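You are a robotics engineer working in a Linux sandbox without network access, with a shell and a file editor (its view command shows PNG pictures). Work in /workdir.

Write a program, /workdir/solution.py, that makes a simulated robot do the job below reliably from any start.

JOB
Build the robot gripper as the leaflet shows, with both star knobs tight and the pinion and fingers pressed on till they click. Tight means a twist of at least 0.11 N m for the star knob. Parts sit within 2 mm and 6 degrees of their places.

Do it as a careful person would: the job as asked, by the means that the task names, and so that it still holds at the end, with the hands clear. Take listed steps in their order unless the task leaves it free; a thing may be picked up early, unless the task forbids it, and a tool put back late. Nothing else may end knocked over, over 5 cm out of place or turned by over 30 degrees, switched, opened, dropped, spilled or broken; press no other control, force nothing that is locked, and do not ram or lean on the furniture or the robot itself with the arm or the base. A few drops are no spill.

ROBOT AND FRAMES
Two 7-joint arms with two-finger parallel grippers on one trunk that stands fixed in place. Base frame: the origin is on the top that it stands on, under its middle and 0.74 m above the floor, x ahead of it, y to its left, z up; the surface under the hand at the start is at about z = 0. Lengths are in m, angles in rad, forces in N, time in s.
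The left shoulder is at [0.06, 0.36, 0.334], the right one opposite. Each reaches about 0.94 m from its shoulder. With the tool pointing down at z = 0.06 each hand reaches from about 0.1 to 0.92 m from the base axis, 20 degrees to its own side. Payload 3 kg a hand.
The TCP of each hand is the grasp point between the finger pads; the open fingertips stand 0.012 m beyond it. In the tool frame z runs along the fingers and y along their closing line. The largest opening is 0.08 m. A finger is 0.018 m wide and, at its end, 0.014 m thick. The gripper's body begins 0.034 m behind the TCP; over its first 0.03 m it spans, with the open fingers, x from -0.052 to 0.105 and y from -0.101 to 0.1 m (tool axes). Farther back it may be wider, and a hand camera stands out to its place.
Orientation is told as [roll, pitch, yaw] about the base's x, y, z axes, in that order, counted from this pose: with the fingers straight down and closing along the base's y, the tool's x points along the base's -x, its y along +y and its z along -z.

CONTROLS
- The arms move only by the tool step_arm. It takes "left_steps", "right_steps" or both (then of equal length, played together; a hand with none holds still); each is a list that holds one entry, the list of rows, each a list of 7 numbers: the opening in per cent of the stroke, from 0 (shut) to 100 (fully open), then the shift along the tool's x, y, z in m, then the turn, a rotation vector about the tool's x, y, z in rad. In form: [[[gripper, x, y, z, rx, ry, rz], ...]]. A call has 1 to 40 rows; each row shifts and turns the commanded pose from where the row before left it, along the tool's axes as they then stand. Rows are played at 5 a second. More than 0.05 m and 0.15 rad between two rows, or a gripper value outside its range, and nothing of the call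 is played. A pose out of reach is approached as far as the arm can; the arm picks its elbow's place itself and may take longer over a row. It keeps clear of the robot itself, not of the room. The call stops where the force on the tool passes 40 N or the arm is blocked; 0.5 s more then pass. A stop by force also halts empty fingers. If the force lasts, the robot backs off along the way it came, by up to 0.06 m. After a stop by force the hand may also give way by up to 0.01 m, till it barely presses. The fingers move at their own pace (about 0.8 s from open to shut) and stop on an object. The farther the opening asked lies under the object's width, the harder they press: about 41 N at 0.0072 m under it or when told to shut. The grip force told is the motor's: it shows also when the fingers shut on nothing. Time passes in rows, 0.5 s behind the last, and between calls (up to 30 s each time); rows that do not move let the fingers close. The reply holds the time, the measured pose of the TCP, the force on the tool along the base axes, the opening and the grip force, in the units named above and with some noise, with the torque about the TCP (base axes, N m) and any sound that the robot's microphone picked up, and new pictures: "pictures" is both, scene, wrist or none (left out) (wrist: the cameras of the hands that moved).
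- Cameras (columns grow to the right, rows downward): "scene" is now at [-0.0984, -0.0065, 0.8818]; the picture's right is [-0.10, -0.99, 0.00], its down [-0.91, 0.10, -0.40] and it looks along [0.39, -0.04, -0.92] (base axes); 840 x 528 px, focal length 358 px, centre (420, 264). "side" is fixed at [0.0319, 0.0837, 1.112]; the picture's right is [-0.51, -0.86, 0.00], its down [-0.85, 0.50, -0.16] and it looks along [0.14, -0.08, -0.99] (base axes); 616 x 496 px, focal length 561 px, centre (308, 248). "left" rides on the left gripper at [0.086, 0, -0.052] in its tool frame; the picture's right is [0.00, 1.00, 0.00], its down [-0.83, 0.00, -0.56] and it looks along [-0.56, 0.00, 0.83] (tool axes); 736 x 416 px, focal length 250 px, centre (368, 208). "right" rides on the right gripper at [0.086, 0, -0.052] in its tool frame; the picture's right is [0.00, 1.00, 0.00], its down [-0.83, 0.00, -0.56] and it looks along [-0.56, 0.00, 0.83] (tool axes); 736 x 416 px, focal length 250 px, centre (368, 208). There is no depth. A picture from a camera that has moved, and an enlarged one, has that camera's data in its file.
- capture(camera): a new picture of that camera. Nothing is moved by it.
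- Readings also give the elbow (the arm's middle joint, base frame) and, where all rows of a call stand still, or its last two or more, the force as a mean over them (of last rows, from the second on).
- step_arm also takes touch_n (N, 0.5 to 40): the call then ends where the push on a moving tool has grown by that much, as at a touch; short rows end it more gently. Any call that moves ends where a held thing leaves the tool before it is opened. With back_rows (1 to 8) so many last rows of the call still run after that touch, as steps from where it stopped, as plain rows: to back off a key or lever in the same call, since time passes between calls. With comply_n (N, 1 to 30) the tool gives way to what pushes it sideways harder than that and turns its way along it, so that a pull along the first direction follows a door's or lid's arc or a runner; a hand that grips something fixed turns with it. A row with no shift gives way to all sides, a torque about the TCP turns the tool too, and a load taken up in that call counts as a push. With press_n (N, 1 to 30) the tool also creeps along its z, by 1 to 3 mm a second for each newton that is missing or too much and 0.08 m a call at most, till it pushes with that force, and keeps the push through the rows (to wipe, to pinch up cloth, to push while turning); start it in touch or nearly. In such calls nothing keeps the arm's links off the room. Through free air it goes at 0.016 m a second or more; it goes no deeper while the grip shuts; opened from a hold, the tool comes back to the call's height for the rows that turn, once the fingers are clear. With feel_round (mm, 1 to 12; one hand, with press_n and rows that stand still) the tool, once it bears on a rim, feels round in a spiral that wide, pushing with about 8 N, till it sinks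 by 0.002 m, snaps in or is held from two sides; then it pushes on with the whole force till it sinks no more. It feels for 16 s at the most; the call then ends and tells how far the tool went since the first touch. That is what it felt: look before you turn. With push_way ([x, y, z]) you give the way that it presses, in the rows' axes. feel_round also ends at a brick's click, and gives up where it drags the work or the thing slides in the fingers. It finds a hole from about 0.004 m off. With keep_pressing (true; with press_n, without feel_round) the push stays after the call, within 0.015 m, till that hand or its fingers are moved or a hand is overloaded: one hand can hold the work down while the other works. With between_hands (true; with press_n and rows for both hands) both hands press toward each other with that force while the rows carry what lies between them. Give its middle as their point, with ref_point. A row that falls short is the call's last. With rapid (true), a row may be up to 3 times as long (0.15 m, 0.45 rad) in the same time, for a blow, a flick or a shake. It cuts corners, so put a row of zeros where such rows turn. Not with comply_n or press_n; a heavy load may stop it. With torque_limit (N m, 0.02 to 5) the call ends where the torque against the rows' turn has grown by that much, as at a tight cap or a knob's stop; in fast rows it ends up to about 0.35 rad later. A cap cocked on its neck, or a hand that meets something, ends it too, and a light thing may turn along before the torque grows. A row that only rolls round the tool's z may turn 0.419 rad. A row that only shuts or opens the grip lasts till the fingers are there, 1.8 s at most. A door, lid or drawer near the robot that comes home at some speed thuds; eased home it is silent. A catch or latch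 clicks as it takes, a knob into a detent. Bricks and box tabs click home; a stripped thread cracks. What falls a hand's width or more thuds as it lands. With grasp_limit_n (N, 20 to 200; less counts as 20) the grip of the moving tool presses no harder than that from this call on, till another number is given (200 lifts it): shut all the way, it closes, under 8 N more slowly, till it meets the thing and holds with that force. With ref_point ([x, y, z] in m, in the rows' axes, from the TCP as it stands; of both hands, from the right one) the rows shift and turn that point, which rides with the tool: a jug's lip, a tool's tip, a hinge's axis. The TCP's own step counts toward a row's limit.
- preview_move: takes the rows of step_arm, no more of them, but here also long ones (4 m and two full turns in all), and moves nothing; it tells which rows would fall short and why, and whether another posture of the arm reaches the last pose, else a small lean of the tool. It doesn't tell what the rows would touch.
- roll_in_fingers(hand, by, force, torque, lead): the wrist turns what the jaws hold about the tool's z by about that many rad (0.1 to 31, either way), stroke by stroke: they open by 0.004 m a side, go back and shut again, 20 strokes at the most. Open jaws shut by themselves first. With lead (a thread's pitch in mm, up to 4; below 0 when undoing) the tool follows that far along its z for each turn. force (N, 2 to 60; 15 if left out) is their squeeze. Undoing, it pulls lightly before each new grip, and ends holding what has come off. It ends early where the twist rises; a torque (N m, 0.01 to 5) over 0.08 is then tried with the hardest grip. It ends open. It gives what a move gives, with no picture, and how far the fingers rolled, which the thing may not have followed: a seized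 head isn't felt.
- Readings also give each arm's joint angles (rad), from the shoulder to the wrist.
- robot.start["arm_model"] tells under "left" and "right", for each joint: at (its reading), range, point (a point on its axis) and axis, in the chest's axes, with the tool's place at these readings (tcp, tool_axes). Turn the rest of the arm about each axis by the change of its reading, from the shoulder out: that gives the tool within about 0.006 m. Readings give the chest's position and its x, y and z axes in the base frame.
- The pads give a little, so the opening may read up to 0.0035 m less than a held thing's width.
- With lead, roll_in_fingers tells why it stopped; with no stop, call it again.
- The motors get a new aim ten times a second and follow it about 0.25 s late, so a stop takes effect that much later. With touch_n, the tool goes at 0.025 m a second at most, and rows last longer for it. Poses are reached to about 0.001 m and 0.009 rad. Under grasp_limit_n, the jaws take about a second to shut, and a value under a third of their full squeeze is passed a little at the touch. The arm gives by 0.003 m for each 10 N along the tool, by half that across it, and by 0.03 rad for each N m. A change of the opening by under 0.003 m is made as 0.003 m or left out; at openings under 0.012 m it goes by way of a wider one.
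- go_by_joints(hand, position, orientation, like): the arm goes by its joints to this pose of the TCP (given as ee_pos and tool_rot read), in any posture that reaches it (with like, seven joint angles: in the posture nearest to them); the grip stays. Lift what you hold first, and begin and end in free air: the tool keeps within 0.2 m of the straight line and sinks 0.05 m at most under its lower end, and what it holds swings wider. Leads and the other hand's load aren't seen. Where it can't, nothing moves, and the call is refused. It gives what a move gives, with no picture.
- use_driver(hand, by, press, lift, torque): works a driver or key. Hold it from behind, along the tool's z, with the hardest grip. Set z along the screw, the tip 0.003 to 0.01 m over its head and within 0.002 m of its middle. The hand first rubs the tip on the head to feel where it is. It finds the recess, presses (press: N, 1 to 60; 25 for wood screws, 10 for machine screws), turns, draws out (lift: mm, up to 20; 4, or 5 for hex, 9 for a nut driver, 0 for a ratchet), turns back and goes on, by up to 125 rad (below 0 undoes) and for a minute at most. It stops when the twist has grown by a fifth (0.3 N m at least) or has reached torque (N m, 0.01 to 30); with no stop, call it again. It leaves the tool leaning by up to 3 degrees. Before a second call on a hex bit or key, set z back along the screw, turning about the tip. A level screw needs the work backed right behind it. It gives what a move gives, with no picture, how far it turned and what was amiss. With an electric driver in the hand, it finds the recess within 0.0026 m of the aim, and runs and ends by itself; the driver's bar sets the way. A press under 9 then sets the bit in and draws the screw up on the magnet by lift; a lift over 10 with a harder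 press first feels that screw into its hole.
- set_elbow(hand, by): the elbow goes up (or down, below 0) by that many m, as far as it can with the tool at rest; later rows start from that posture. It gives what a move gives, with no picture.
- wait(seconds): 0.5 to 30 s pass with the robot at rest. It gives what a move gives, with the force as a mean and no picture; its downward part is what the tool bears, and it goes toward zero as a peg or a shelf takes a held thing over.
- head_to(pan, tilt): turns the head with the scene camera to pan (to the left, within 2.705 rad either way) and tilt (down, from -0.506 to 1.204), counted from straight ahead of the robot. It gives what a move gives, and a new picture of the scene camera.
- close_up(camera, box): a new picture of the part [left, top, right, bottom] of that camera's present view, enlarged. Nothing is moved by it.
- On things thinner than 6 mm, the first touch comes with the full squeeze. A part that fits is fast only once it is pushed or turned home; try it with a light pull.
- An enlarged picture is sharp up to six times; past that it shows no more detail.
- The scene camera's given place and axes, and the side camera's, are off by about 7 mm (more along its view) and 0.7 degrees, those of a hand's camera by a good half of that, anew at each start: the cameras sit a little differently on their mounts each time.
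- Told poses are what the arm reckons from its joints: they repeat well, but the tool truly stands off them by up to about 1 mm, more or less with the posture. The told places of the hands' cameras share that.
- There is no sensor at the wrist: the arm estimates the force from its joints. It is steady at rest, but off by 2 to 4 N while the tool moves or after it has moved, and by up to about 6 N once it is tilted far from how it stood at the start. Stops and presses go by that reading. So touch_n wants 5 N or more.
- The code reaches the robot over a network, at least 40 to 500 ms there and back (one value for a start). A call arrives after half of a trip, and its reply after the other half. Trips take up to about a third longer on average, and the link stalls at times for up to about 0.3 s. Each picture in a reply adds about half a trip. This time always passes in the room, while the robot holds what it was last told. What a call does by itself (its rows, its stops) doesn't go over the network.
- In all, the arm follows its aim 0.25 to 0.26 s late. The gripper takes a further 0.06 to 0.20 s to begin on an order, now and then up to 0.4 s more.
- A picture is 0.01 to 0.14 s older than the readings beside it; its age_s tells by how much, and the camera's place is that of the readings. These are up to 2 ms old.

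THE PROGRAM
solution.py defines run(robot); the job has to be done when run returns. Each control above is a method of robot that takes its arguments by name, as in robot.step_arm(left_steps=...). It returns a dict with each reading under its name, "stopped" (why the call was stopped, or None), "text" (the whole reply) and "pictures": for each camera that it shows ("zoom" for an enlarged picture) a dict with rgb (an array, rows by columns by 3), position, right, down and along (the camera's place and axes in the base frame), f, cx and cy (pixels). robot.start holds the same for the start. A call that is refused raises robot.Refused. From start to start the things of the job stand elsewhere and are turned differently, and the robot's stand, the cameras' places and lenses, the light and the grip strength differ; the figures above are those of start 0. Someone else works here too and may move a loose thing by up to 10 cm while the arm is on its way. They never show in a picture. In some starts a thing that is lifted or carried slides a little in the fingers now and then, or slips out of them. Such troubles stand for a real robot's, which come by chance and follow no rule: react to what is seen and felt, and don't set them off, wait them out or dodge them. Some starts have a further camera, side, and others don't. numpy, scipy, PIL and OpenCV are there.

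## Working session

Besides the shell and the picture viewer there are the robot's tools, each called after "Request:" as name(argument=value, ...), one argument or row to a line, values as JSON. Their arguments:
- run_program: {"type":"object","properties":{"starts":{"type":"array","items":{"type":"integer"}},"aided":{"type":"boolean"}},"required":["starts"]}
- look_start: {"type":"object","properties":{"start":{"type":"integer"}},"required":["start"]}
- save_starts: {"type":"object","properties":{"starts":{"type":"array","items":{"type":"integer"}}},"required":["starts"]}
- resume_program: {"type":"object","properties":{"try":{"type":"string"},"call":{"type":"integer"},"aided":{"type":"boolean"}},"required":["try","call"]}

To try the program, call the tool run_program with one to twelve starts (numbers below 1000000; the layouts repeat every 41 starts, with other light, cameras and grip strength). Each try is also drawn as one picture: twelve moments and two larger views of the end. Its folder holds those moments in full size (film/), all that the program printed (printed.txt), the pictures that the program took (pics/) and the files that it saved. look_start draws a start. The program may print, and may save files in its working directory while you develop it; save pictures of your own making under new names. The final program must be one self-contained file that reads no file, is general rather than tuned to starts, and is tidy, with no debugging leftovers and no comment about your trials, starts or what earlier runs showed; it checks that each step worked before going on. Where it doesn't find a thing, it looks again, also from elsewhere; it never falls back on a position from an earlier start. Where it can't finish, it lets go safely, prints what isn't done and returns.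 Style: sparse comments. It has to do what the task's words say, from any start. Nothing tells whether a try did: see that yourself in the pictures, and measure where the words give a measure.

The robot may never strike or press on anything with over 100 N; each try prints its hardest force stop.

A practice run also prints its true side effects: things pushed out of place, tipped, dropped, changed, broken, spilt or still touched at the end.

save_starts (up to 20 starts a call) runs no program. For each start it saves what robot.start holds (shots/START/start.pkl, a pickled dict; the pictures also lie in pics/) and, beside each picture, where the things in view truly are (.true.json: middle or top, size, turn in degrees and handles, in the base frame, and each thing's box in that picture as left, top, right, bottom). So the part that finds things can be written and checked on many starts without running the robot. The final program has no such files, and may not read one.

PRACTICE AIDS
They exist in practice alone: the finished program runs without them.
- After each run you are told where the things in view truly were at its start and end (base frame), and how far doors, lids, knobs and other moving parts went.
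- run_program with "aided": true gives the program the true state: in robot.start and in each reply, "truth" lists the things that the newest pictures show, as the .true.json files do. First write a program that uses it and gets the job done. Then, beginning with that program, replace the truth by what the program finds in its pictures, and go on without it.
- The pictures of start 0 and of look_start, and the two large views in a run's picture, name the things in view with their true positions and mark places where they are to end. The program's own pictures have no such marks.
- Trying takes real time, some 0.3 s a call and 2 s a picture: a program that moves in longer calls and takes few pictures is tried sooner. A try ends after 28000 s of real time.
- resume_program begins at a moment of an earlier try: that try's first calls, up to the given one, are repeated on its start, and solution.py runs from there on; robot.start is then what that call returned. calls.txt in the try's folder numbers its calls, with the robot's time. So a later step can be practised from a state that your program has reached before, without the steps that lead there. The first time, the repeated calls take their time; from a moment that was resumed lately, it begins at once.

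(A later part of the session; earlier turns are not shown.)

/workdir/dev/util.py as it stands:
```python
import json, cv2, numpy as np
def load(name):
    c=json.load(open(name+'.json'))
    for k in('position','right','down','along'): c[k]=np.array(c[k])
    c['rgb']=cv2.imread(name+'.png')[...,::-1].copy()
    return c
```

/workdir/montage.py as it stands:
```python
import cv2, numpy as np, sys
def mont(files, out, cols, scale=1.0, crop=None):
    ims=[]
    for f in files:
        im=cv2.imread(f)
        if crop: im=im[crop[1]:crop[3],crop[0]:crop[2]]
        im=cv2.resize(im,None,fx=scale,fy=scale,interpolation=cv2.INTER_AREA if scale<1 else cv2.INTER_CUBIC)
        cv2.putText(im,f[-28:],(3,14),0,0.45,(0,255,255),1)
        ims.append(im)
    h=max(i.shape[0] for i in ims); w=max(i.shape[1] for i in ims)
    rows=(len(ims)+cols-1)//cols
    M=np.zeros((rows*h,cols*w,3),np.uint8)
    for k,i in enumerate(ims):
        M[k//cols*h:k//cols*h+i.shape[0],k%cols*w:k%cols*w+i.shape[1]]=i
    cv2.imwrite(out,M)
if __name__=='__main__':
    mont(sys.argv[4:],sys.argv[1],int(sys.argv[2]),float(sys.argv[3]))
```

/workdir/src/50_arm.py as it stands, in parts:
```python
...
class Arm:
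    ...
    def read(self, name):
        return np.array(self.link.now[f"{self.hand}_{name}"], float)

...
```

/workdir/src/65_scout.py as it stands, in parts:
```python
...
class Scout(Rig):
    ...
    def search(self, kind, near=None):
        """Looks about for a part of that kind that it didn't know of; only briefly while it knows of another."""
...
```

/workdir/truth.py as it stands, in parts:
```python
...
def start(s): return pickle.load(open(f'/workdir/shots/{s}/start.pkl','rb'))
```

```bash
cd /workdir && python - <<'E'
import glob,re
for f in sorted(glob.glob('runs/0[23][0-9]_*/log.txt')+glob.glob('runs/041*/log.txt')):
    L=open(f).read().splitlines()
    for i,l in enumerate(L):
        m=re.search(r'passed its limit at (\d+)',l)
        if m and int(m.group(1))>=44:
            print('=====',f[5:-8],m.group(1))
            for x in L[max(i-5,0):i+3]:
                if 'stops so far' in x and 'stopped' not in x and 'heard' not in x: continue
                print('   ',re.sub(r'\(the readings.*|stops so far: \d+, ','',x)[:170])
E
```

```text
===== 030_start51 46
    [75 t124]   press pinion 14 53.5 [-1.  -2.7 13.8] 0.0252
    [76 t127]    rows 9 miss [-0.8  0.3 -1.7 -0.  -5.   2. ] F [-3.  -6.1 22.5] w 0.0253
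    [76 t127]   press pinion 22 50.3 [-3.  -6.1 22.5] 0.0253
    [77 t129]    rows 9 miss [-0.8  0.3 -7.6  2.  -7.   2. ] F [-5.8 -5.1 30.4] w 0.0253
    [77 t129]   press pinion 30 50.2 [-5.8 -5.1 30.4] 0.0253
    [78 t130]       > step_arm {} the hardest at 46 N | stopped in row 1 (right hand): the force on the tool passed its limit at 46 N 
    [78 t130]    rows 1 miss [-0.8  0.1 -0.3  2.  -5.   2. ] F [ 0.2 -1.6  1.3] w 0.0252
===== 030_start51 51
    [88 t145]    rows 9 miss [-0.   0.2  0.3 -2.  -0.  -2. ] F [-3.  -1.7 14.2] w 0.0
    [88 t145]   press pinion 14 60.8 [-3.  -1.7 14.2] 0.0
    [89 t148]    rows 9 miss [-0.   0.2 -4.7 -2.  -0.  -2. ] F [-5.3 -3.8 22.2] w 0.0
    [89 t148]   press pinion 22 60.6 [-5.3 -3.8 22.2] 0.0
    [90 t149]       > step_arm {'press_n': 30} heard: snap | the hardest at 51 N | stopped in row 5 (right hand): the force on the tool passed its limit at 51 N 
    [90 t149]    rows 9 miss [ 0.2  0.4 -7.2 -2.  -0.  -2. ] F [-0.3 -1.1  0.1] w 0.0
    [90 t149]   press pinion 30 60.1 [-0.3 -1.1  0.1] 0.0
===== 031_start64 66
    [129 t246]    rows 3 miss [-0.5 -0.4 -0.4  0.   2.  -2. ] F [ 0.4 -0.5 -1.3] w 0.0201
    [131 t248]    swing left [-1.01  0.09 -0.18 -2.7   0.05  2.8   1.8 ] miss 0.068 0.7 
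    [132 t248] identify rack left [np.float64(0.71), np.float64(0.57)] [-0.8 -0.1 -0.1] up [0. 0. 1.] z -0.4
    [133 t253]    rows 13 miss [ 0.1 -0.2  0.1 -2.   2.  -3.4] F [ 2.2 -0.4  1.8] w 0.0201
    [134 t253]   low 0.61 [-0.2 -0.4  0.   0.   0.  -0.8] joint [-0.3 -0.1 -0.2  0.   0.  -1.8]
    [135 t255]       > step_arm {} the hardest at 66 N | stopped in row 1 (left hand): the force on the tool passed its limit at 66 N 
    [135 t255]    rows 2 miss [ 0.6 -0.2 -1.  -2.   2.  -3.4] F [ 1.4 -0.1  2.4] w 0.0065
    [136 t255]   shut rack 0.0065 0.46 [-0.7  0.4  0.   0.   0.   4.4] hold [-1.4  0.5 -1.   2.5  3.1 -2.1]
===== 032_start61 53
    [171 t362]   in pinion -1.2 0 [ 0.6 -0.1  2.6 -2.3 -4.5 -2.1] [ 1.  -0.4  1.2]
    [172 t364]    rows 9 miss [-0.2 -0.1  0.3  1.   0.  -0. ] F [-2.8 -6.2 13.7] w 0.0254
    [172 t364]   press pinion 14 53.0 [-2.8 -6.2 13.7] 0.0254
    [173 t366]    rows 9 miss [-0.8 -0.2 -2.5  3.  -3.  -1. ] F [-4.9 -7.1 21.3] w 0.0254
    [173 t366]   press pinion 22 50.6 [-4.9 -7.1 21.3] 0.0254
    [174 t368]       > step_arm {'press_n': 30} the hardest at 53 N | stopped in row 4 (right hand): the force on the tool passed its limit at 53 N 
    [174 t368]    rows 9 miss [-1.1 -0.5 -8.1  1.  -4.  -2. ] F [ 1.2 -0.8  1.8] w 0.0254
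    [174 t368]   press pinion 30 51.0 [ 1.2 -0.8  1.8] 0.0254
===== 034_start74 46
    [939 t2206]    rows 9 miss [-1.5 -0.3 -7.6 -0.  -3.  -0. ] F [-6.2  2.5 30.1] w 0.0
    [939 t2206]   press finger 30 80.9 [-6.2  2.5 30.1] 0.0
    [940 t2207]    rows 1 miss [-0.3 -0.6 -0.1  0.   0.   0. ] F [-0.2 -0.5  3.5] w 0.0
    [941 t2210]       > step_arm {'touch_n': 39} the hardest at 46 N | stopped in row 11 (left hand): the force on the tool passed its limit at 46 N 
    [941 t2210]    rows 11 miss [ -2.1  -0.2 -16.2  -1.   -0.    2. ] F [-0.8  0.2  0.8] w 0.0
    [941 t2210]   thumb finger 0.5
===== 034_start74 46
    [954 t2234]    rows 9 miss [-1.4 -0.4 -7.6 -0.  -2.  -0. ] F [-5.9  3.8 30.1] w 0.0
    [954 t2234]   press finger 30 80.8 [-5.9  3.8 30.1] 0.0
    [955 t2234]    rows 1 miss [ 0.1 -0.4 -0.3  0.   0.   0. ] F [-1.6  0.4  4.4] w 0.0
    [956 t2237]       > step_arm {'touch_n': 39} the hardest at 46 N | stopped in row 11 (left hand): the force on the tool passed its limit at 46 N 
    [956 t2237]    rows 11 miss [ -2.7  -0.  -16.    0.    1.    0. ] F [-0.9  0.  -0.1] w 0.0
    [956 t2237]   thumb finger -0.3
===== 034_start74 46
    [969 t2261]    rows 9 miss [-2.3  0.7 -7.7  0.   2.  -4.7] F [-6.4  2.4 29.4] w 0.0
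    [969 t2261]   press finger 30 80.9 [-6.4  2.4 29.4] 0.0
    [970 t2262]    rows 1 miss [-0.5  0.2  0.2  1.   2.  -4.7] F [-3.  -0.5  5.4] w 0.0
    [971 t2265]       > step_arm {'touch_n': 39} the hardest at 46 N | stopped in row 10 (left hand): the force on the tool passed its limit at 46 N 
    [971 t2265]    rows 11 miss [ -2.3  -0.1 -16.2  -1.    2.    2. ] F [-2.   0.5  4.3] w 0.0002
    [971 t2265]   thumb finger -0.6
===== 034_start74 44
    [999 t2317]    rows 9 miss [-1.5  0.5 -7.7 -0.  -2.  -2.1] F [-5.2  2.2 29.1] w 0.0
    [999 t2317]   press finger 30 80.8 [-5.2  2.2 29.1] 0.0
    [1000 t2318]       > step_arm {} the hardest at 46 N | stopped in row 1 (left hand): the force on the tool passed its limit at 40 N 
    [1000 t2318]    rows 1 miss [-0.9  0.7 -0.2  0.   2.  -0.1] F [-1.2 -0.3  0.2] w 0.0003
    [1001 t2321]       > step_arm {'touch_n': 39} the hardest at 46 N | stopped in row 11 (left hand): the force on the tool passed its limit at 44 N 
    [1001 t2321]    rows 11 miss [ -2.2   0.  -16.2  -0.    1.    0. ] F [-0.9 -0.7 -1. ] w 0.0
    [1001 t2321]   thumb finger -0.3
===== 034_start74 44
    [1014 t2345]    rows 9 miss [-1.5  0.  -7.7 -0.  -4.   0. ] F [-6.7  2.1 31.2] w 0.0
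    [1014 t2345]   press finger 30 80.9 [-6.7  2.1 31.2] 0.0
    [1015 t2346]       > step_arm {} the hardest at 46 N | stopped in row 1 (left hand): the force on the tool passed its limit at 40 N 
    [1015 t2346]    rows 1 miss [-0.7  0.3 -0.1 -0.   1.   0. ] F [-0.8  0.3 -1. ] w 0.0002
    [1016 t2349]       > step_arm {'touch_n': 39} the hardest at 46 N | stopped in row 11 (left hand): the force on the tool passed its limit at 44 N 
    [1016 t2349]    rows 11 miss [ -2.4  -0.1 -16.2   0.    2.    0. ] F [-0.4 -0.5  3.8] w 0.0
    [1016 t2349]   thumb finger -0.1
===== 036_start203 44
    [426 t1310]   in finger 0 0 [-0.2  0.6 11.4  3.9 -4.  -1.8] [1.4 0.6 1.4]
    [427 t1314]    rows 18 miss [-0.3  0.3  9.7 -2.  -5.  -3. ] F [-1.1 -0.7  7.4] w 0.014
    [427 t1314]   spiral finger [-0.6  0.4  1.7  2.   1.   1.2] [-1.1 -0.7  7.4]
    [428 t1317]    rows 9 miss [-0.7 -0.1 -2.1  2.  -6.  -3. ] F [-1.9 -1.8 13.2] w 0.014
    [428 t1317]   press finger 14 82.5 [-1.9 -1.8 13.2] 0.014
    [429 t1318]       > step_arm {'press_n': 22} heard: snap | the hardest at 44 N | stopped in row 3 (right hand): the force on the tool passed its limit at 44 N 
    [429 t1318]    rows 9 miss [-0.5  1.  -4.2 -2.  -6.  -3. ] F [-0.7 -1.4  5.9] w 0.014
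    [429 t1318]   press finger 22 81.8 [-0.7 -1.4  5.9] 0.014
===== 036_start204 65
    [99 t185]   in pinion 0 0 [ 0.2  0.4  2.6 -2.2  0.8 -1.6] [-1.6  0.3  1.1]
    [100 t188]    rows 9 miss [-0.   0.1  0.3 -2.   0.   0. ] F [-5.1  3.3 15.2] w 0.0252
    [100 t188]   press pinion 14 53.3 [-5.1  3.3 15.2] 0.0252
    [101 t190]    rows 9 miss [-0.2  0.3 -1.4 -4.  -0.   0. ] F [-8.4  3.9 21.9] w 0.0252
    [101 t190]   press pinion 22 49.8 [-8.4  3.9 21.9] 0.0252
    [102 t191]       > step_arm {'press_n': 30} the hardest at 65 N | stopped in row 3 (left hand): the force on the tool passed its limit at 65 N 
    [102 t191]    rows 9 miss [-0.1  0.3 -8.4 -4.  -2.  -2. ] F [ 0.5 -0.4  0.7] w 0.0252
    [102 t191]   press pinion 30 50.5 [ 0.5 -0.4  0.7] 0.0252
===== 036_start214 125
    [213 t430]    rows 2 miss [-0.1  0.1 -0.1 -1.3 -0.9  0.6] F [-1.2  0.9 -1.8] w 0.0751
    [214 t434]    swing right [ 0.96 -0.05  0.15 -2.73  0.02  2.68 -0.75] miss 0.017 0.7 
    [215 t434] identify body right [np.float64(0.45)] [-0.7 -0.6  1. ] up [0. 0. 1.] z -0.9
    [216 t438]    swing left [ 0.79 -0.28 -0.28 -2.52 -0.1   1.11 -0.37] miss 0.008 0.6 
    [217 t440]    swing left [ 1.1   0.61 -0.87 -2.59 -1.11  2.3  -0.13] miss 0.023 0.4 
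    [218 t442]       > go_by_joints {'hand': 'left'} the hardest at 125 N | stopped (left hand): the force on the tool passed its limit at 125 N 
    [218 t442]    swing left [ 1.43  1.5  -1.47 -2.66 -2.12  3.49  0.11] miss 1.056 143.9 stopped (left hand): the force on the tool passed its limit at 125 N 
===== 036_start214 125
    [214 t434]    swing right [ 0.96 -0.05  0.15 -2.73  0.02  2.68 -0.75] miss 0.017 0.7 
    [215 t434] identify body right [np.float64(0.45)] [-0.7 -0.6  1. ] up [0. 0. 1.] z -0.9
    [216 t438]    swing left [ 0.79 -0.28 -0.28 -2.52 -0.1   1.11 -0.37] miss 0.008 0.6 
    [217 t440]    swing left [ 1.1   0.61 -0.87 -2.59 -1.11  2.3  -0.13] miss 0.023 0.4 
    [218 t442]       > go_by_joints {'hand': 'left'} the hardest at 125 N | stopped (left hand): the force on the tool passed its limit at 125 N 
    [218 t442]    swing left [ 1.43  1.5  -1.47 -2.66 -2.12  3.49  0.11] miss 1.056 143.9 stopped (left hand): the force on the tool passed its limit at 125 N 
    [219 t443]    swing left [ 1.1   0.61 -0.87 -2.59 -1.11  2.3  -0.13] miss 0.021 0.7 
===== 037_start200 57
    [140 t309]    rows 13 miss [-0.  -0.4 -6.7  0.   5.  -2.2] F [0.7 0.3 1.4] w 0.0
    [141 t312]    rows 9 miss [-0.1 -0.1  0.1  0.   0.   0. ] F [-3.4 -6.9 14.6] w 0.0
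    [141 t312]   press pinion 14 60.9 [-3.4 -6.9 14.6] 0.0
    [142 t314]    rows 9 miss [-0.  -0.1 -4.7  0.   0.   0. ] F [ -5.7 -10.9  22.5] w 0.0
    [142 t314]   press pinion 22 60.7 [ -5.7 -10.9  22.5] 0.0
    [143 t315]       > step_arm {'press_n': 30} heard: snap | the hardest at 57 N | stopped in row 3 (right hand): the force on the tool passed its limit at 57 N 
    [143 t315]    rows 9 miss [-0.4 -2.  -7.   3.  -2.  -1. ] F [0.3 0.5 1.8] w 0.0
    [143 t315]   press pinion 30 60.0 [0.3 0.5 1.8] 0.0
===== 037_start259 47
    [499 t1308]    swing right [ 0.64  0.18 -0.04 -2.52  1.    1.77  1.2 ] miss 0.034 0.7 
    [500 t1310]    swing right [ 0.67  0.04  0.38 -2.8  -0.05  2.83  2.4 ] miss 0.134 0.4 
    [501 t1310] identify finger right [np.float64(0.91), np.float64(0.91)] [ 0.6 -1.2 -0.2] up [0. 0. 1.] z -0.2
    [502 t1314]    rows 13 miss [-0.   0.2  0.1  2.   2.  -0.9] F [1.4 1.  3.3] w 0.0259
    [503 t1314]   low 0.87 [0.1 0.5 0.  0.  0.  2.5] joint [ 0.1  0.2 -0.1  0.   0.  -1. ]
    [504 t1315]       > step_arm {} the hardest at 47 N | stopped in row 1 (right hand): the force on the tool passed its limit at 47 N 
    [504 t1315]    rows 2 miss [-0.1  0.7 -0.2  2.   2.  -0.9] F [1.3 0.9 3.2] w 0.014
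    [505 t1315]   shut finger 0.014 0.65 [-0.2 -1.1  0.   0.   0.  17.2] hold [-0.2 -0.8 -0.5 -1.2  0.5 15.8]
```

```bash
cd /workdir && python - <<'E'
def show(d,a,b):
    L=[l.split() for l in open(f'runs/{d}/calls.txt')]
    ab={'step_arm':'s','go_by_joints':'J','close_up':'z','capture':'CAP','head_to':'HEAD','roll_in_fingers':'R'}
    print(d,' '.join(f"{L[i][0]}:{ab[L[i][3]]}{float(L[i][1])-float(L[i-1][1]):.1f}" for i in range(a-1,min(b,len(L)))))
show('031_start64',131,139); show('037_start259',500,508); show('041_start1006',130,142); show('030_start51',73,82); show('036_start204',98,106)
L=[l.split() for l in open('runs/041_start1006/calls.txt')]
t0=0;out=[]
ab={'step_arm':'s','go_by_joints':'J','close_up':'z','capture':'CAP','head_to':'HEAD','roll_in_fingers':'R'}
for n,t,_,c,*r in L[:125]:
    t=float(t); out.append((f"\n[{n} t{t:.0f}] " if int(n)%20==1 else '')+f"{ab.get(c,c)}{t-t0:.1f}"+''.join(r)); t0=t
print(' '.join(out))
E
sed -n 60,175p runs/041_start1006/log.txt | grep -v "swing\|seen" | cut -c1-190; ls runs/040_start1006/film
```

```text
031_start64 131:J1.4 132:z0.4 133:s4.7 134:z0.3 135:s1.6 136:z0.3 137:s1.8 138:J1.9 139:z0.3
037_start259 500:J2.4 501:z0.1 502:s4.0 503:z0.1 504:s1.0 505:z0.1 506:s1.3 507:J3.7 508:J1.2
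041_start1006 130:s3.4 131:z0.1 132:z0.3 133:s1.5 134:s3.7 135:s2.4 136:s2.3 137:s2.4 138:s0.9 139:s1.1 140:s1.4 141:z0.0 142:s2.0
030_start51 73:s1.5 74:s3.1 75:s2.4 76:s2.4 77:s2.4 78:s0.9 79:s1.2 80:s1.2 81:z0.1 82:s2.0
036_start204 98:s2.2 99:s3.5 100:s2.4 101:s2.3 102:s1.2 103:s0.8 104:s1.1 105:s1.2 106:z0.1

[1 t1] HEAD1.4 s1.6 s1.5 J2.2 J2.3 HEAD1.1 CAP0.1 CAP0.1 z4.6 z5.5 z3.1 z4.2 z6.3 z1.5 z6.9 z6.5 z1.3 J4.6 J1.7 z0.0 
[21 t58] J1.7 z0.1 J2.2 J2.0 z0.1 J2.5 z0.0 z8.3 s9.8 J3.3 z0.0 s4.2 z0.1 s1.6 z0.1 s1.5 J1.3 J1.7 J1.8 s3.1 
[41 t105] s2.8 s1.6 s1.2 J31.2 z0.1 CAP0.5 s3.6 z0.1 s1.3 z0.0 s1.4 J1.5 s3.2 s2.8 s1.1 s1.2 J5.1 J1.8 J1.9 J1.9 
[61 t169] J2.6 z0.1 J1.9 z0.0 J4.1 z0.1 J1.5 z0.1 z6.1 s1.9 J15.2 J5.7 J11.6 J2.2 J2.5 J1.2 z0.1 s4.8 z0.2 s2.0 
[81 t230] z0.1 s1.3 J26.0 J2.4 J16.7 J1.8 J2.7 J1.9 z0.0 s4.3 z0.1 s1.4 CAP0.0 J3.0 s3.2 s1.8 s1.1 s1.4 J0.8 z0.1 
[101 t305] s4.7 z0.1 s1.3 z0.0 s1.4 J2.1 z0.0 s3.5 z0.1 z0.3 s1.4 s3.4 s1.1 s1.2 z0.0 s2.6 J2.3 J2.1 J3.0 J2.0 
[121 t335] J1.8 z0.1 s6.4 z0.0 s1.5
[31 t86] identify body right [np.float64(0.81), np.float64(0.66)] [-0.   0.3  0.1] up [0. 0. 1.] z -0.0
[32 t91]    rows 13 miss [ 0.1  0.1 -0.3  1.2  2.3 -1.7] F [-0.9 -0.3  0.6] w 0.068
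[33 t91]   low 0.73 [-0.  -0.1  0.   0.   0.  -0.2] joint [-0.  -0.1 -0.   0.   0.  -0.6]
[34 t92]    rows 2 miss [-0.   0.2 -0.3  1.2  2.3 -1.7] F [-0.7 -0.3  0.6] w 0.0558
[35 t92]   shut body 0.0558 0.72 [-0.1  0.1  0.   0.   0.   0.7] hold [ 0.2 -0.  -0.2  0.2 -2.8 -1.4]
[36 t94]    rows 3 miss [-0.4  0.3  0.2  1.2  2.3 -1.7] F [-0.9 -0.1 -2. ] w 0.0558
[40 t102]    rows 12 miss [ 0.4 -0.5  0.2 -0.1 -4.4  4.6] F [-1.5 -0.6 -2.7] w 0.0558
[41 t105]       > step_arm {'touch_n': 6} stopped in row 11 (right hand): the force on the tool changed by as much as was asked; the commanded pose now lies on the row's line, as far along a
[41 t105]    rows 11 miss [-1.1 -0.2 -3.   2.6 -1.4  1.9] F [-0.8 -0.9 -2.9] w 0.0558
[41 t105]   put body [-0.3 -0.2 -1.2  2.6 -1.4  1.9] height 1.2 [-0.8 -0.9 -2.9]
[42 t106]    rows 2 miss [ 0.1 -0.   0.1  0.   0.   0. ] F [-0.5 -0.7 -1.4] w 0.0678
[43 t108]    rows 3 miss [ 0.   0.1  0.4 -0.   2.  -0. ] F [-0.8  0.2 -1.7] w 0.0678
[43 t108] site [0.38  0.14  0.031] -2.09 5.6
[43 t108]   shift body 270 192 36 [np.float64(5.4), np.float64(5.4), np.float64(5.5), np.float64(6.3), np.float64(7.4)]
[45 t139] identify body right [np.float64(0.84), np.float64(0.72)] [-0.2  0.4 -0.5] up [0. 0. 1.] z -0.5
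[46 t139]   refit leaflet 0.74 [  2.   4. -10.]
[47 t143]    rows 13 miss [ 0.2 -0.5  0.9 -0.  -3.  -2.6] F [-1.1  0.1 -1. ] w 0.0678
[48 t143]   low 0.61 [ 0.  -0.6  0.   0.   0.  -0.7] joint [ 0.1 -0.2  0.3  0.   0.  -0.5]
[49 t144]    rows 2 miss [ 0.2 -0.2  0.7 -0.  -2.  -2.6] F [-1.3 -0.3 -0.8] w 0.0558
[50 t144]   shut body 0.0558 0.74 [ 0.2 -0.5  0.   0.   0.   1.5] hold [ 0.2 -0.1  0.9  0.5  2.2 -2. ]
[51 t146]    rows 3 miss [-0.5  0.1  0.6 -0.  -2.  -2.6] F [-1.4 -0.8 -2.8] w 0.0558
[53 t150]    rows 12 miss [ 0.1  0.  -0.8 -2.5  2.2  3.2] F [-1.4 -1.6 -2.1] w 0.0558
[54 t153]       > step_arm {'touch_n': 6} stopped in row 10 (right hand): the force on the tool changed by as much as was asked; the commanded pose now lies on the row's line, as far along a
[54 t153]    rows 10 miss [-0.2  0.1 -2.9 -0.5  2.2  3.2] F [-1.8 -1.  -0.2] w 0.0558
[54 t153]   put body [-0.2  0.1 -0.9 -0.5  2.2  3.2] height 0.9 [-1.8 -1.  -0.2]
[55 t154]    rows 2 miss [ 0.1 -0.   0.1  0.   0.   0. ] F [-1.6 -0.9 -0.4] w 0.0678
[56 t156]    rows 3 miss [-0.7  0.1  0.7  0.   0.   2. ] F [ 0.4 -0.7 -2.2] w 0.0678
[56 t156] site [0.4   0.2   0.031] -1.57 0.9065984531540088
[56 t156]   views left 0.0
[62 t169] identify body left [np.float64(0.52)] [-0.8  3.3  2.5] up [0. 0. 1.] z 2.5
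[68 t176]   calibration view 0.64 [ 1.  -0.2  3.8  0.2  2.7  1.5]
[68 t176]   calibration view 0.62 [0.1 1.2 3.7 1.2 4.2 1.3]
[68 t176]   calibration view 0.69 [ 4.9  3.3  3.7  2.4 -3.9  1.6]
[68 t176]   calibration view 0.68 [ 5.7  2.   3.6 -0.8 -5.6  1.9]
[68 t176]   mount [-1.68 -2.46  2.7   2.3  -4.85  0.76] residual 0.119
[68 t176]   calibration view 0.64 [ 0.2 -0.1  0.1  2.1 -1.   0.1]
[68 t176]   calibration view 0.62 [-0.1  0.1 -0.1  1.1 -0.1 -0.1]
[68 t176]   calibration view 0.69 [-0.1  0.  -0.   0.4 -0.1  0.2]
[68 t176]   calibration view 0.68 [ 0.1  0.  -0.1 -0.7 -1.3  0.6]
[68 t176]   mount [-1.67 -2.45  2.69  2.3  -4.89  0.74] residual 0.119
[68 t176]   calibration view 0.64 [ 0.2 -0.1  0.1  2.1 -1.   0.1]
[68 t176]   calibration view 0.62 [-0.1  0.1 -0.1  1.1 -0.2 -0.1]
[68 t176]   calibration view 0.69 [-0.1  0.  -0.   0.3 -0.   0.2]
[68 t176]   calibration view 0.68 [ 0.1  0.  -0.1 -0.7 -1.3  0.6]
[68 t176]   mount [-1.67 -2.46  2.7   2.29 -4.91  0.77] residual 0.12
[69 t176] identify body left [np.float64(0.74), np.float64(0.64)] [ 0.2 -0.1 -0.1] up [0. 0. 1.] z -0.1
[69 t176] ## fitting a servo
[70 t185]    rows 2 miss [0.1 0.1 0.4 2.  5.  0. ] F [-0.1 -1.8 -1.6] w 0.0318
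[77 t223] identify servo left [np.float64(0.47), np.float64(0.42), np.float64(0.47)] [ 0.1 -0.5 -0.1] up [0. 0. 1.] z -0.7
[78 t228]    rows 13 miss [ 0.6 -0.7  0.1 -2.  -4.   1.4] F [ 1.  -0.7  0.4] w 0.0318
[79 t228]   low 0.38 [ 0.  -0.2  0.   0.   0.  -2.1] joint [-0.1  0.1  0.3  0.   0.  -0.7]
[80 t230]    rows 2 miss [-0.1 -0.4  0.1  0.  -4.   1.4] F [-0.2 -0.2  3.5] w 0.0192
[81 t230]   shut servo 0.0192 0.32 [-0.6  0.7  0.   0.   0.  -5.4] hold [-0.2  0.2  0.4 -0.9 -3.9 -4.5]
[82 t232]    rows 3 miss [ 0.1  0.8  0.8 -2.  -2.   1.4] F [ 0.3 -1.5 -1.2] w 0.0192
[89 t283] identify body left [np.float64(0.66), np.float64(0.57)] [-0.1  0.2 -0.3] up [0. 0. 1.] z -0.3
[90 t287]    rows 11 miss [-0.4 -0.5 -0.5  3.1  3.9  1.8] F [ 0.3 -1.4 -0.9] w 0.0192
[91 t287]   held servo 0.14 0.37 1.2 [ 0.4 -0.1  1.1 -0.5 -5.2 -1.1] w 0.0192
[91 t287] TROUBLE Trouble('the servo slid in the jaws') 
[92 t289]    rows 3 miss [ 0.3  0.7  0.3 -2.  -0.  -0. ] F [ 0.6 -0.8 -1.2] w 0.0192
[93 t289]   refit leaflet 0.24 [-12.  -4. -60.]
[95 t295]    rows 12 miss [-0.3 -0.2 -0.5 -2.9 -3.1  2.5] F [-0.1  0.2 -0.8] w 0.0188
[96 t297]       > step_arm {'touch_n': 6} stopped in row 6 (left hand): the force on the tool changed by as much as was asked; the commanded pose now lies on the row's line, as far along as 
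[96 t297]    rows 11 miss [-0.4 -0.4 -6.5 -2.9 -1.1  2.5] F [-0.5 -0.9  0.4] w 0.0188
[96 t297]   put servo [-0.4 -0.4 -4.5 -2.9 -1.1  2.5] height 4.5 [-0.5 -0.9  0.4]
[97 t298]    rows 2 miss [ 0.1  0.  -0.   0.   0.   0. ] F [-0.2 -0.8  0.3] w 0.0318
[98 t299]    rows 3 miss [ 0.1  0.8 -0.5  0.   0.   0. ] F [ 0.5 -2.7 -1.5] w 0.0318
[100 t300] identify servo left [np.float64(0.43), np.float64(0.4), np.float64(0.44)] [ 1.1 -0.1  0. ] up [0. 0. 1.] z 0.0
[101 t305]    rows 13 miss [-0.5 -0.2 -0.3 -2.   3.  -2.6] F [ 0.1 -1.1 -0.3] w 0.0318
[102 t305]   low 0.37 [-0.1 -0.2  0.   0.   0.   0.2] joint [ 0.  -0.1 -0.1  0.   0.   0.7]
[103 t306]    rows 2 miss [-0.6 -0.1 -0.1 -2.   3.  -2.6] F [ 0.  -1.  -0.1] w 0.0192
[104 t306]   shut servo 0.0192 0.38 [-0.1  0.1  0.   0.   0.  -3.5] hold [ 0.5  0.3 -0.1  0.7  2.3 -5.1]
[105 t308]    rows 3 miss [ 0.2  0.  -0.2 -2.   3.  -0.6] F [-0.5 -2.  -1.1] w 0.0192
[107 t310] identify body left [np.float64(0.66), np.float64(0.57)] [-0.1 -0.4  0.1] up [0. 0. 1.] z -0.2
[108 t313]    rows 11 miss [ 0.1 -0.5  0.  -3.3 -4.3  3. ] F [ 0.2 -1.3 -0.3] w 0.0192
[109 t313]   held servo 0.33 0.37 0.5 [ 0.8  0.1 -1.2 -0.2  3.7 -6. ] w 0.0192
[110 t313]   low 0.66 [0.1 0.2 0.  0.  0.  0.2] joint [0.1 0.1 0.1 0.  0.  0.4]
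[111 t315]    rows 3 miss [ 0.2 -0.6 -0.4 -1.3 -4.3  5.4] F [ 0.1 -1.1  0. ] w 0.0192
[112 t318]    rows 14 miss [ 0.2 -0.9  0.4 -3.3 -4.4  5.4] F [ 0.9 -0.9 -0.8] w 0.0192
[112 t318]   in servo 0 0 [ 0.1  0.7  8.1 -3.3  4.3 -5.4] [ 0.9 -0.9 -0.8]
[113 t320]    rows 2 miss [ 0.  0.  0.  3.  0. -8.] F [ 0.9 -0.8 -0.4] w 0.0282
[114 t321]    rows 3 miss [-0.9  0.9  0.  -0.   0.  -2. ] F [-0.3 -1.  -0.5] w 0.0282
[115 t321] identify body left [np.float64(0.66)] [ 0.3 -0.9  0.8] up [0. 0. 1.] z 0.7
[115 t321]   member servo 0.42 [-0.3  0.3 -0.1  0.   0.   1.7]
[115 t321] ## fitting a pinion
[116 t323]    rows 2 miss [-0.  -0.1  0.1 -0.5  0.   0.9] F [-1.8 -0.3  1.1] w 0.0378
00_0s.png
01_36s.png
02_75s.png
03_172s.png
04_252s.png
05_349s.png
06_487s.png
07_688s.png
08_899s.png
09_1109s.png
10_1296s.png
11_1461s.png
```

```bash
cd /workdir && cat > solution.py <<'E'
def run(robot):
    print([l for l in robot.start["text"].splitlines() if "stop" in l or "hardest" in l], robot.start["time"])
    r = robot.wait(seconds=0.5)
    print([l for l in r["text"].splitlines() if "stop" in l or "hardest" in l])
E
```

```text
(no output)
```

Request:
resume_program(
  try="040_start1006",
  call=118,
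)

```text
start 1006: the program ran to its end; ended at 262 s after 1 calls; force stops 0; side effects: none; picture: runs/042_start1006/film.png
truly, at the start (base frame, m): gripper body middle [0.143, -0.067, 0.03], turned -169.0 degrees; servo middle [0.028, -0.176, 0.021], turned 135.0 degrees; slotted cover middle [0.382, -0.297, 0.015], turned -90.0 degrees; toothed rack middle [0.215, 0.076, 0.018], turned 64.0 degrees; spacer middle [0.252, -0.124, 0.009], turned 67.0 degrees; finger tip middle [0.309, -0.226, 0.014], turned -9.0 degrees; toothed rack middle [0.383, -0.024, 0.018], turned -48.0 degrees; spacer middle [0.143, 0.136, 0.009], turned 61.0 degrees; finger tip middle [0.354, -0.191, 0.014], turned 170.0 degrees; pinion middle [0.318, 0.201, 0.004], turned 97.0 degrees; star knob middle [0.226, -0.347, 0.007], turned 176.0 degrees; gripper finger middle [0.284, 0.011, 0.007], turned -140.0 degrees; star knob middle [0.106, -0.154, 0.007], turned 53.0 degrees; gripper finger middle [0.322, -0.115, 0.007], turned 58.0 degrees; leaflet middle [0.575, -0.033, 0.133], turned -90.0 degrees; carton of orange filament middle [0.41, -0.576, 0.105], turned -85.0 degrees
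truly, at the end (base frame, m): gripper body middle [0.401, 0.22, 0.03], turned -89.0 degrees; servo middle [0.401, 0.23, 0.025], turned -89.0 degrees; slotted cover middle [0.382, -0.297, 0.015], turned -90.0 degrees; toothed rack middle [0.215, 0.076, 0.018], turned 64.0 degrees; spacer middle [0.252, -0.124, 0.009], turned 67.0 degrees; finger tip middle [0.309, -0.226, 0.014], turned -9.0 degrees; toothed rack middle [0.383, -0.024, 0.018], turned -48.0 degrees; spacer middle [0.143, 0.136, 0.009], turned 61.0 degrees; finger tip middle [0.354, -0.191, 0.014], turned 170.0 degrees; pinion middle [0.389, 0.22, 0.042], turned 91.0 degrees; star knob middle [0.226, -0.347, 0.007], turned 176.0 degrees; gripper finger middle [0.284, 0.011, 0.007], turned -140.0 degrees; star knob middle [0.106, -0.154, 0.007], turned 53.0 degrees; gripper finger middle [0.322, -0.115, 0.007], turned 58.0 degrees; thumb nut middle [0.25, 0.41, 0.007], turned -90.0 degrees; thumb nut middle [0.19, 0.41, 0.007], turned -90.0 degrees
[] 261.2
[]
```

```bash
cd /workdir && cp old/final_040.py solution.py; cat dev/lib.py | head -40; cat dev/diag.py | head -30; ls shots | wc -l; ls shots/23 shots/23/pics; ls runs/041_start1007/pics | head -30
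```

```text
import glob, sys
sys.path.insert(0,'/workdir/dev')
for _f in sorted(glob.glob('/workdir/src/[0-9]*.py')):
    exec(compile(open(_f).read(),_f,'exec'))
from util import load
def draw(view, items, scale=1.0, flip=True, others=None):
    im=cv2.resize(view.rgb[...,::-1].copy(),None,fx=scale,fy=scale,interpolation=cv2.INTER_CUBIC)
    for k,(shape,T) in enumerate(items):
        oth=[o for o in items if o[1] is not T] if others is None else others
        idx,uv,n,w=view.edges(shape,T,margin=0)
        for p in (uv+0.5)*scale-0.5:
            cv2.circle(im,(int(round(p[0]*16)),int(round(p[1]*16))),14,[(0,255,0),(255,0,255),(255,255,0),(0,255,255)][k%4],-1,cv2.LINE_AA,4)
    return im[::-1,::-1].copy() if flip else im
def sheet(ims,cols,out):
    h=max(i.shape[0] for i in ims); w=max(i.shape[1] for i in ims)
    M=np.zeros(((len(ims)+cols-1)//cols*h,cols*w,3),np.uint8)
    for k,i in enumerate(ims): M[k//cols*h:k//cols*h+i.shape[0],k%cols*w:k%cols*w+i.shape[1]]=i
    cv2.imwrite(out,M)
np.set_printoptions(precision=3,suppress=True,linewidth=160)
def note(*a): print(*a)
def snap(*a,**k): pass
import pickle, json
def snapview(path):
    """View from a snap's pkl + the raw picture (found by camera pose)."""
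    d=pickle.load(open(path,'rb')); import os
    for f in glob.glob(os.path.dirname(path)+'/pics/*.json'):
        if f.endswith('true.json'): continue
        c=json.load(open(f))
        if abs(c['f']-d['f'])<0.06 and dist(c['position'],d['told'][:3,3])<1.5e-4 and abs(c['cx']-0.5-d['c'][0])<0.6 and abs(c['cy']-0.5-d['c'][1])<0.6:
            v=View(load(f[:-5]),offset(d['told'],d['T']),d['tool']); return v,d['poses']
VERBOSE=False
def mm(x): return np.round(np.asarray(x) * 1000, 1)
def say(*a): print(*a)
def trace(*a): pass
from mock import *
import mock
def why(job, arm, thing, G, width):
    sp = job.space(arm, width + 0.012, [thing])
    path = [pose(UP * RISE * k) @ G for k in np.linspace(1, 0, 6)]
    room = sp.tool_room(path).min()
    if room <= MM:
        B = carried(np.array(path), sp.tool)
        best = min([(float((clearance(t.boxes(), B[..., :3]) - B[..., 3]).min()), t.kind) for t in job.everything([thing])]
                   + [(float((clearance(MAST, B[..., :3]) - B[..., 3]).min()), "mast"), (float(ball_gap(B, sp.base).min()), "ownbase"), (float(ball_gap(B, sp.balls).min()), "otherarm"), (float((B[..., 2] - B[..., 3]).min() + 0.002), "floor")])
        return f"{best[1]}{best[0]*1000:.0f}"
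    f = [postures(arm.hand, T, margin=0.05) for T in (path[0], path[-1])]
    if not all(len(x) for x in f): return "reach"
    if not sp.stance([path[0], path[-1]]): return f"armroom{sp.arm_room(f[1]).max()*1000:.0f}"
    return "OK"
def make(s):
    Fake.held = {}; job = Job(Fake(s)); populate(job, s)
    for a in job.arms: job.link.robot.q[a.hand] = PARKED[a.hand].copy()
    job.link.now = job.link.robot.reply(); job.find_body()
    return job
if __name__ == "__main__":
    for s in map(int, sys.argv[1:]):
        job = make(s)
        for t in job.things:
            if t.kind == "body" or not t.upright: continue
            res = {a.hand[0]: [why(job, a, t, lifted(G, max(MM - pad_height(G, g.width), 0)), g.width) for g in FITS[t.kind].grips[:4 if t.kind=="tip" else 1 if t.kind in SPINS else 2] for k in range(0, SPINS.get(t.kind, 1), 2 if SPINS.get(t.kind,1) > 8 else 1) for G in [t.T @ at(yaw=2 * PI * k / SPINS.get(t.kind, 1)) @ g.T]] for a in job.arms}
            if not all("OK" in r for r in res.values()): print(s, t.kind, np.round(t.middle[:2], 2), {k: ("OK" if "OK" in v else sorted(set(v))[:4]) for k, v in res.items()})
44
shots/23:
pics
start.pkl

shots/23/pics:
000_left.json
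000_left.png
000_left.true.json
000_right.json
000_right.png
000_right.true.json
000_scene.json
000_scene.png
000_scene.true.json
000_side.json
000_side.png
000_side.true.json
000_left.json
000_left.png
000_right.json
000_right.png
000_scene.json
000_scene.png
000_side.json
000_side.png
001_scene.json
001_scene.png
007_scene.json
007_scene.png
008_left.json
008_left.png
009_right.json
009_right.png
010_zoom.json
010_zoom.png
012_zoom.json
012_zoom.png
014_zoom.json
014_zoom.png
015_zoom.json
015_zoom.png
017_zoom.json
017_zoom.png
018_zoom.json
018_zoom.png
019_zoom.json
019_zoom.png
```

```bash
cd /workdir && cat > dev/probe_text.py <<'E'
def run(robot):
    print([l for l in robot.start["text"].splitlines() if "stop" in l or "hardest" in l], robot.start["time"])
E
cp dev/probe_text.py solution.py
cat > dev/t61.py <<'E'
from lib import *
import lib
note=lambda *a:None
rows=[]
for d in sorted(glob.glob('/workdir/runs/040_start*')+glob.glob('/workdir/runs/037_start*')+glob.glob('/workdir/runs/041_start*')):
    fs=sorted(glob.glob(d+'/pics/00[5-9]_*.png')+glob.glob(d+'/pics/01[0-2]_*.png'))
    print(d[-13:],[f.split('/')[-1][:-4] for f in fs if 'zoom' not in f])
E
(cd dev && python t61.py | head -30); python montage.py v/c.png 3 0.8 runs/041_start1007/pics/007_scene.png runs/041_start1007/pics/009_right.png runs/041_start1007/pics/000_side.png; ls runs/041_start1007/pics | grep -v zoom | grep png
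```

```text
/037_start200 ['008_scene', '009_left', '010_right']
/037_start214 ['007_scene', '008_left', '009_right']
/037_start231 ['008_scene', '009_left', '010_right']
/037_start246 ['007_scene', '008_left', '009_right']
/037_start247 ['008_scene', '009_left', '010_right']
/037_start254 ['008_scene', '009_left', '010_right']
/037_start256 ['007_scene', '008_left', '009_right']
/037_start259 ['008_scene', '009_left', '010_right']
/037_start260 ['008_scene', '009_left', '010_right']
/037_start261 ['007_scene', '008_left', '009_right']
/037_start278 ['008_scene', '009_left', '010_right']
/037_start279 ['007_scene', '008_left', '009_right']
040_start1000 ['007_scene', '008_left', '009_right']
040_start1001 ['008_scene', '009_left', '010_right']
040_start1002 ['008_scene', '009_left', '010_right']
040_start1003 ['008_scene', '009_left', '010_right']
040_start1004 ['008_scene', '009_left', '010_right']
040_start1005 ['007_scene', '008_left', '009_right']
040_start1006 ['007_scene', '008_left', '009_right']
040_start1007 ['007_scene', '008_left', '009_right']
040_start1008 ['008_scene', '009_left', '010_right']
040_start1009 ['007_scene', '008_left', '009_right']
040_start1010 ['008_scene', '009_left', '010_right']
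040_start1011 ['008_scene', '009_left', '010_right']
041_start1006 ['007_scene', '008_left', '009_right']
041_start1007 ['007_scene', '008_left', '009_right']
000_left.png
000_right.png
000_scene.png
000_side.png
001_scene.png
007_scene.png
008_left.png
009_right.png
081_left.png
112_right.png
204_right.png
224_right.png
246_right.png
256_right.png
259_right.png
263_scene.png
305_right.png
338_right.png
628_right.png
637_left.png
690_left.png
713_left.png
```

Request:
resume_program(
  try="040_start1006",
  call=257,
)

```text
start 1006: the program ran to its end; ended at 461 s after 0 calls; force stops 0; side effects: none; picture: runs/043_start1006/film.png
truly, at the start (base frame, m): gripper body middle [0.143, -0.067, 0.03], turned -169.0 degrees; servo middle [0.028, -0.176, 0.021], turned 135.0 degrees; slotted cover middle [0.382, -0.297, 0.015], turned -90.0 degrees; toothed rack middle [0.215, 0.076, 0.018], turned 64.0 degrees; spacer middle [0.252, -0.124, 0.009], turned 67.0 degrees; finger tip middle [0.309, -0.226, 0.014], turned -9.0 degrees; toothed rack middle [0.383, -0.024, 0.018], turned -48.0 degrees; spacer middle [0.143, 0.136, 0.009], turned 61.0 degrees; finger tip middle [0.354, -0.191, 0.014], turned 170.0 degrees; pinion middle [0.318, 0.201, 0.004], turned 97.0 degrees; star knob middle [0.226, -0.347, 0.007], turned 176.0 degrees; gripper finger middle [0.284, 0.011, 0.007], turned -140.0 degrees; star knob middle [0.106, -0.154, 0.007], turned 53.0 degrees; gripper finger middle [0.322, -0.115, 0.007], turned 58.0 degrees; leaflet middle [0.575, -0.033, 0.133], turned -90.0 degrees; carton of orange filament middle [0.41, -0.576, 0.105], turned -85.0 degrees
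truly, at the end (base frame, m): gripper body middle [0.396, 0.219, 0.03], turned -87.0 degrees; servo middle [0.395, 0.229, 0.025], turned -87.0 degrees; slotted cover middle [0.382, -0.296, 0.015], turned -89.0 degrees; toothed rack middle [0.405, 0.221, 0.047], turned 93.0 degrees; spacer middle [0.392, 0.283, 0.039], turned 145.0 degrees; finger tip middle [0.309, -0.226, 0.014], turned -9.0 degrees; toothed rack middle [0.314, 0.183, 0.007], turned -88.0 degrees; spacer middle [0.4, 0.156, 0.039], turned 41.0 degrees; finger tip middle [0.354, -0.191, 0.014], turned 170.0 degrees; pinion middle [0.234, 0.195, 0.013], turned 25.0 degrees; star knob middle [0.226, -0.347, 0.007], turned 176.0 degrees; gripper finger middle [0.284, 0.011, 0.007], turned -140.0 degrees; star knob middle [0.4, 0.156, 0.064], turned 3.0 degrees; gripper finger middle [0.322, -0.115, 0.007], turned 58.0 degrees; leaflet middle [0.575, -0.033, 0.133], turned -90.0 degrees; carton of orange filament middle [0.41, -0.576, 0.105], turned -85.0 degrees
[] 461.4
```

View /workdir/v/c.png

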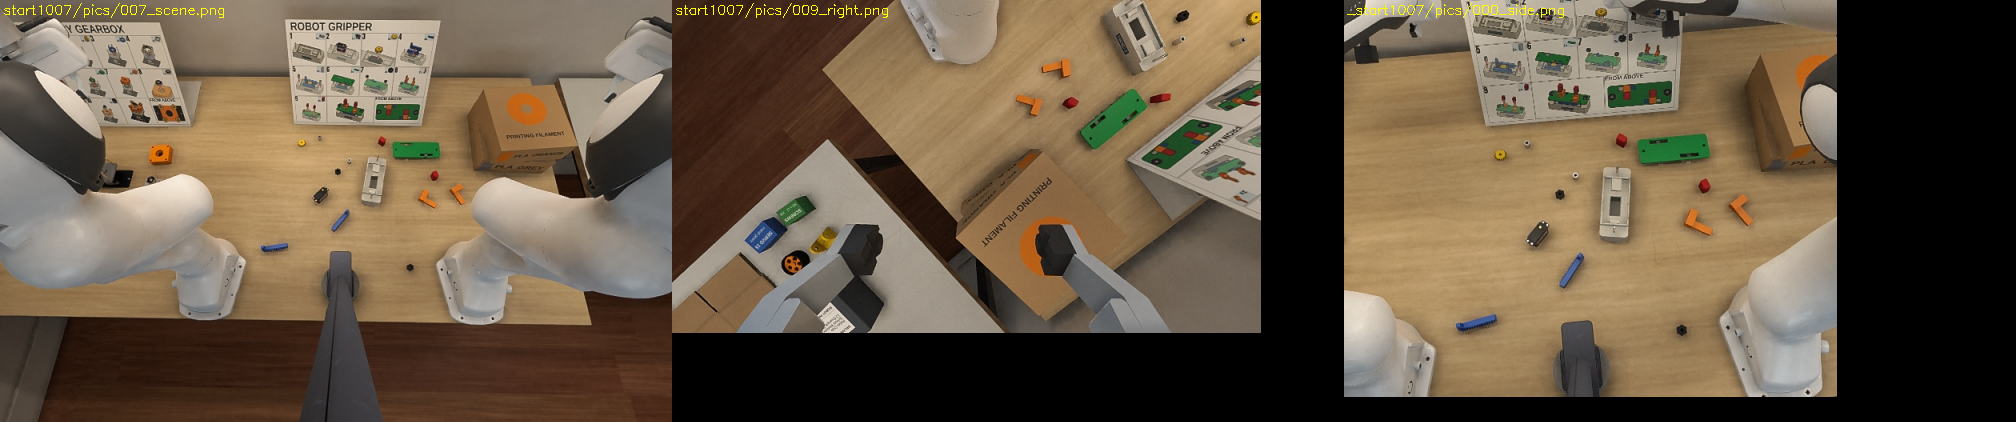

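```bash
cd /workdir && cp old/final_040.py solution.py
```

```text
(no output)
```

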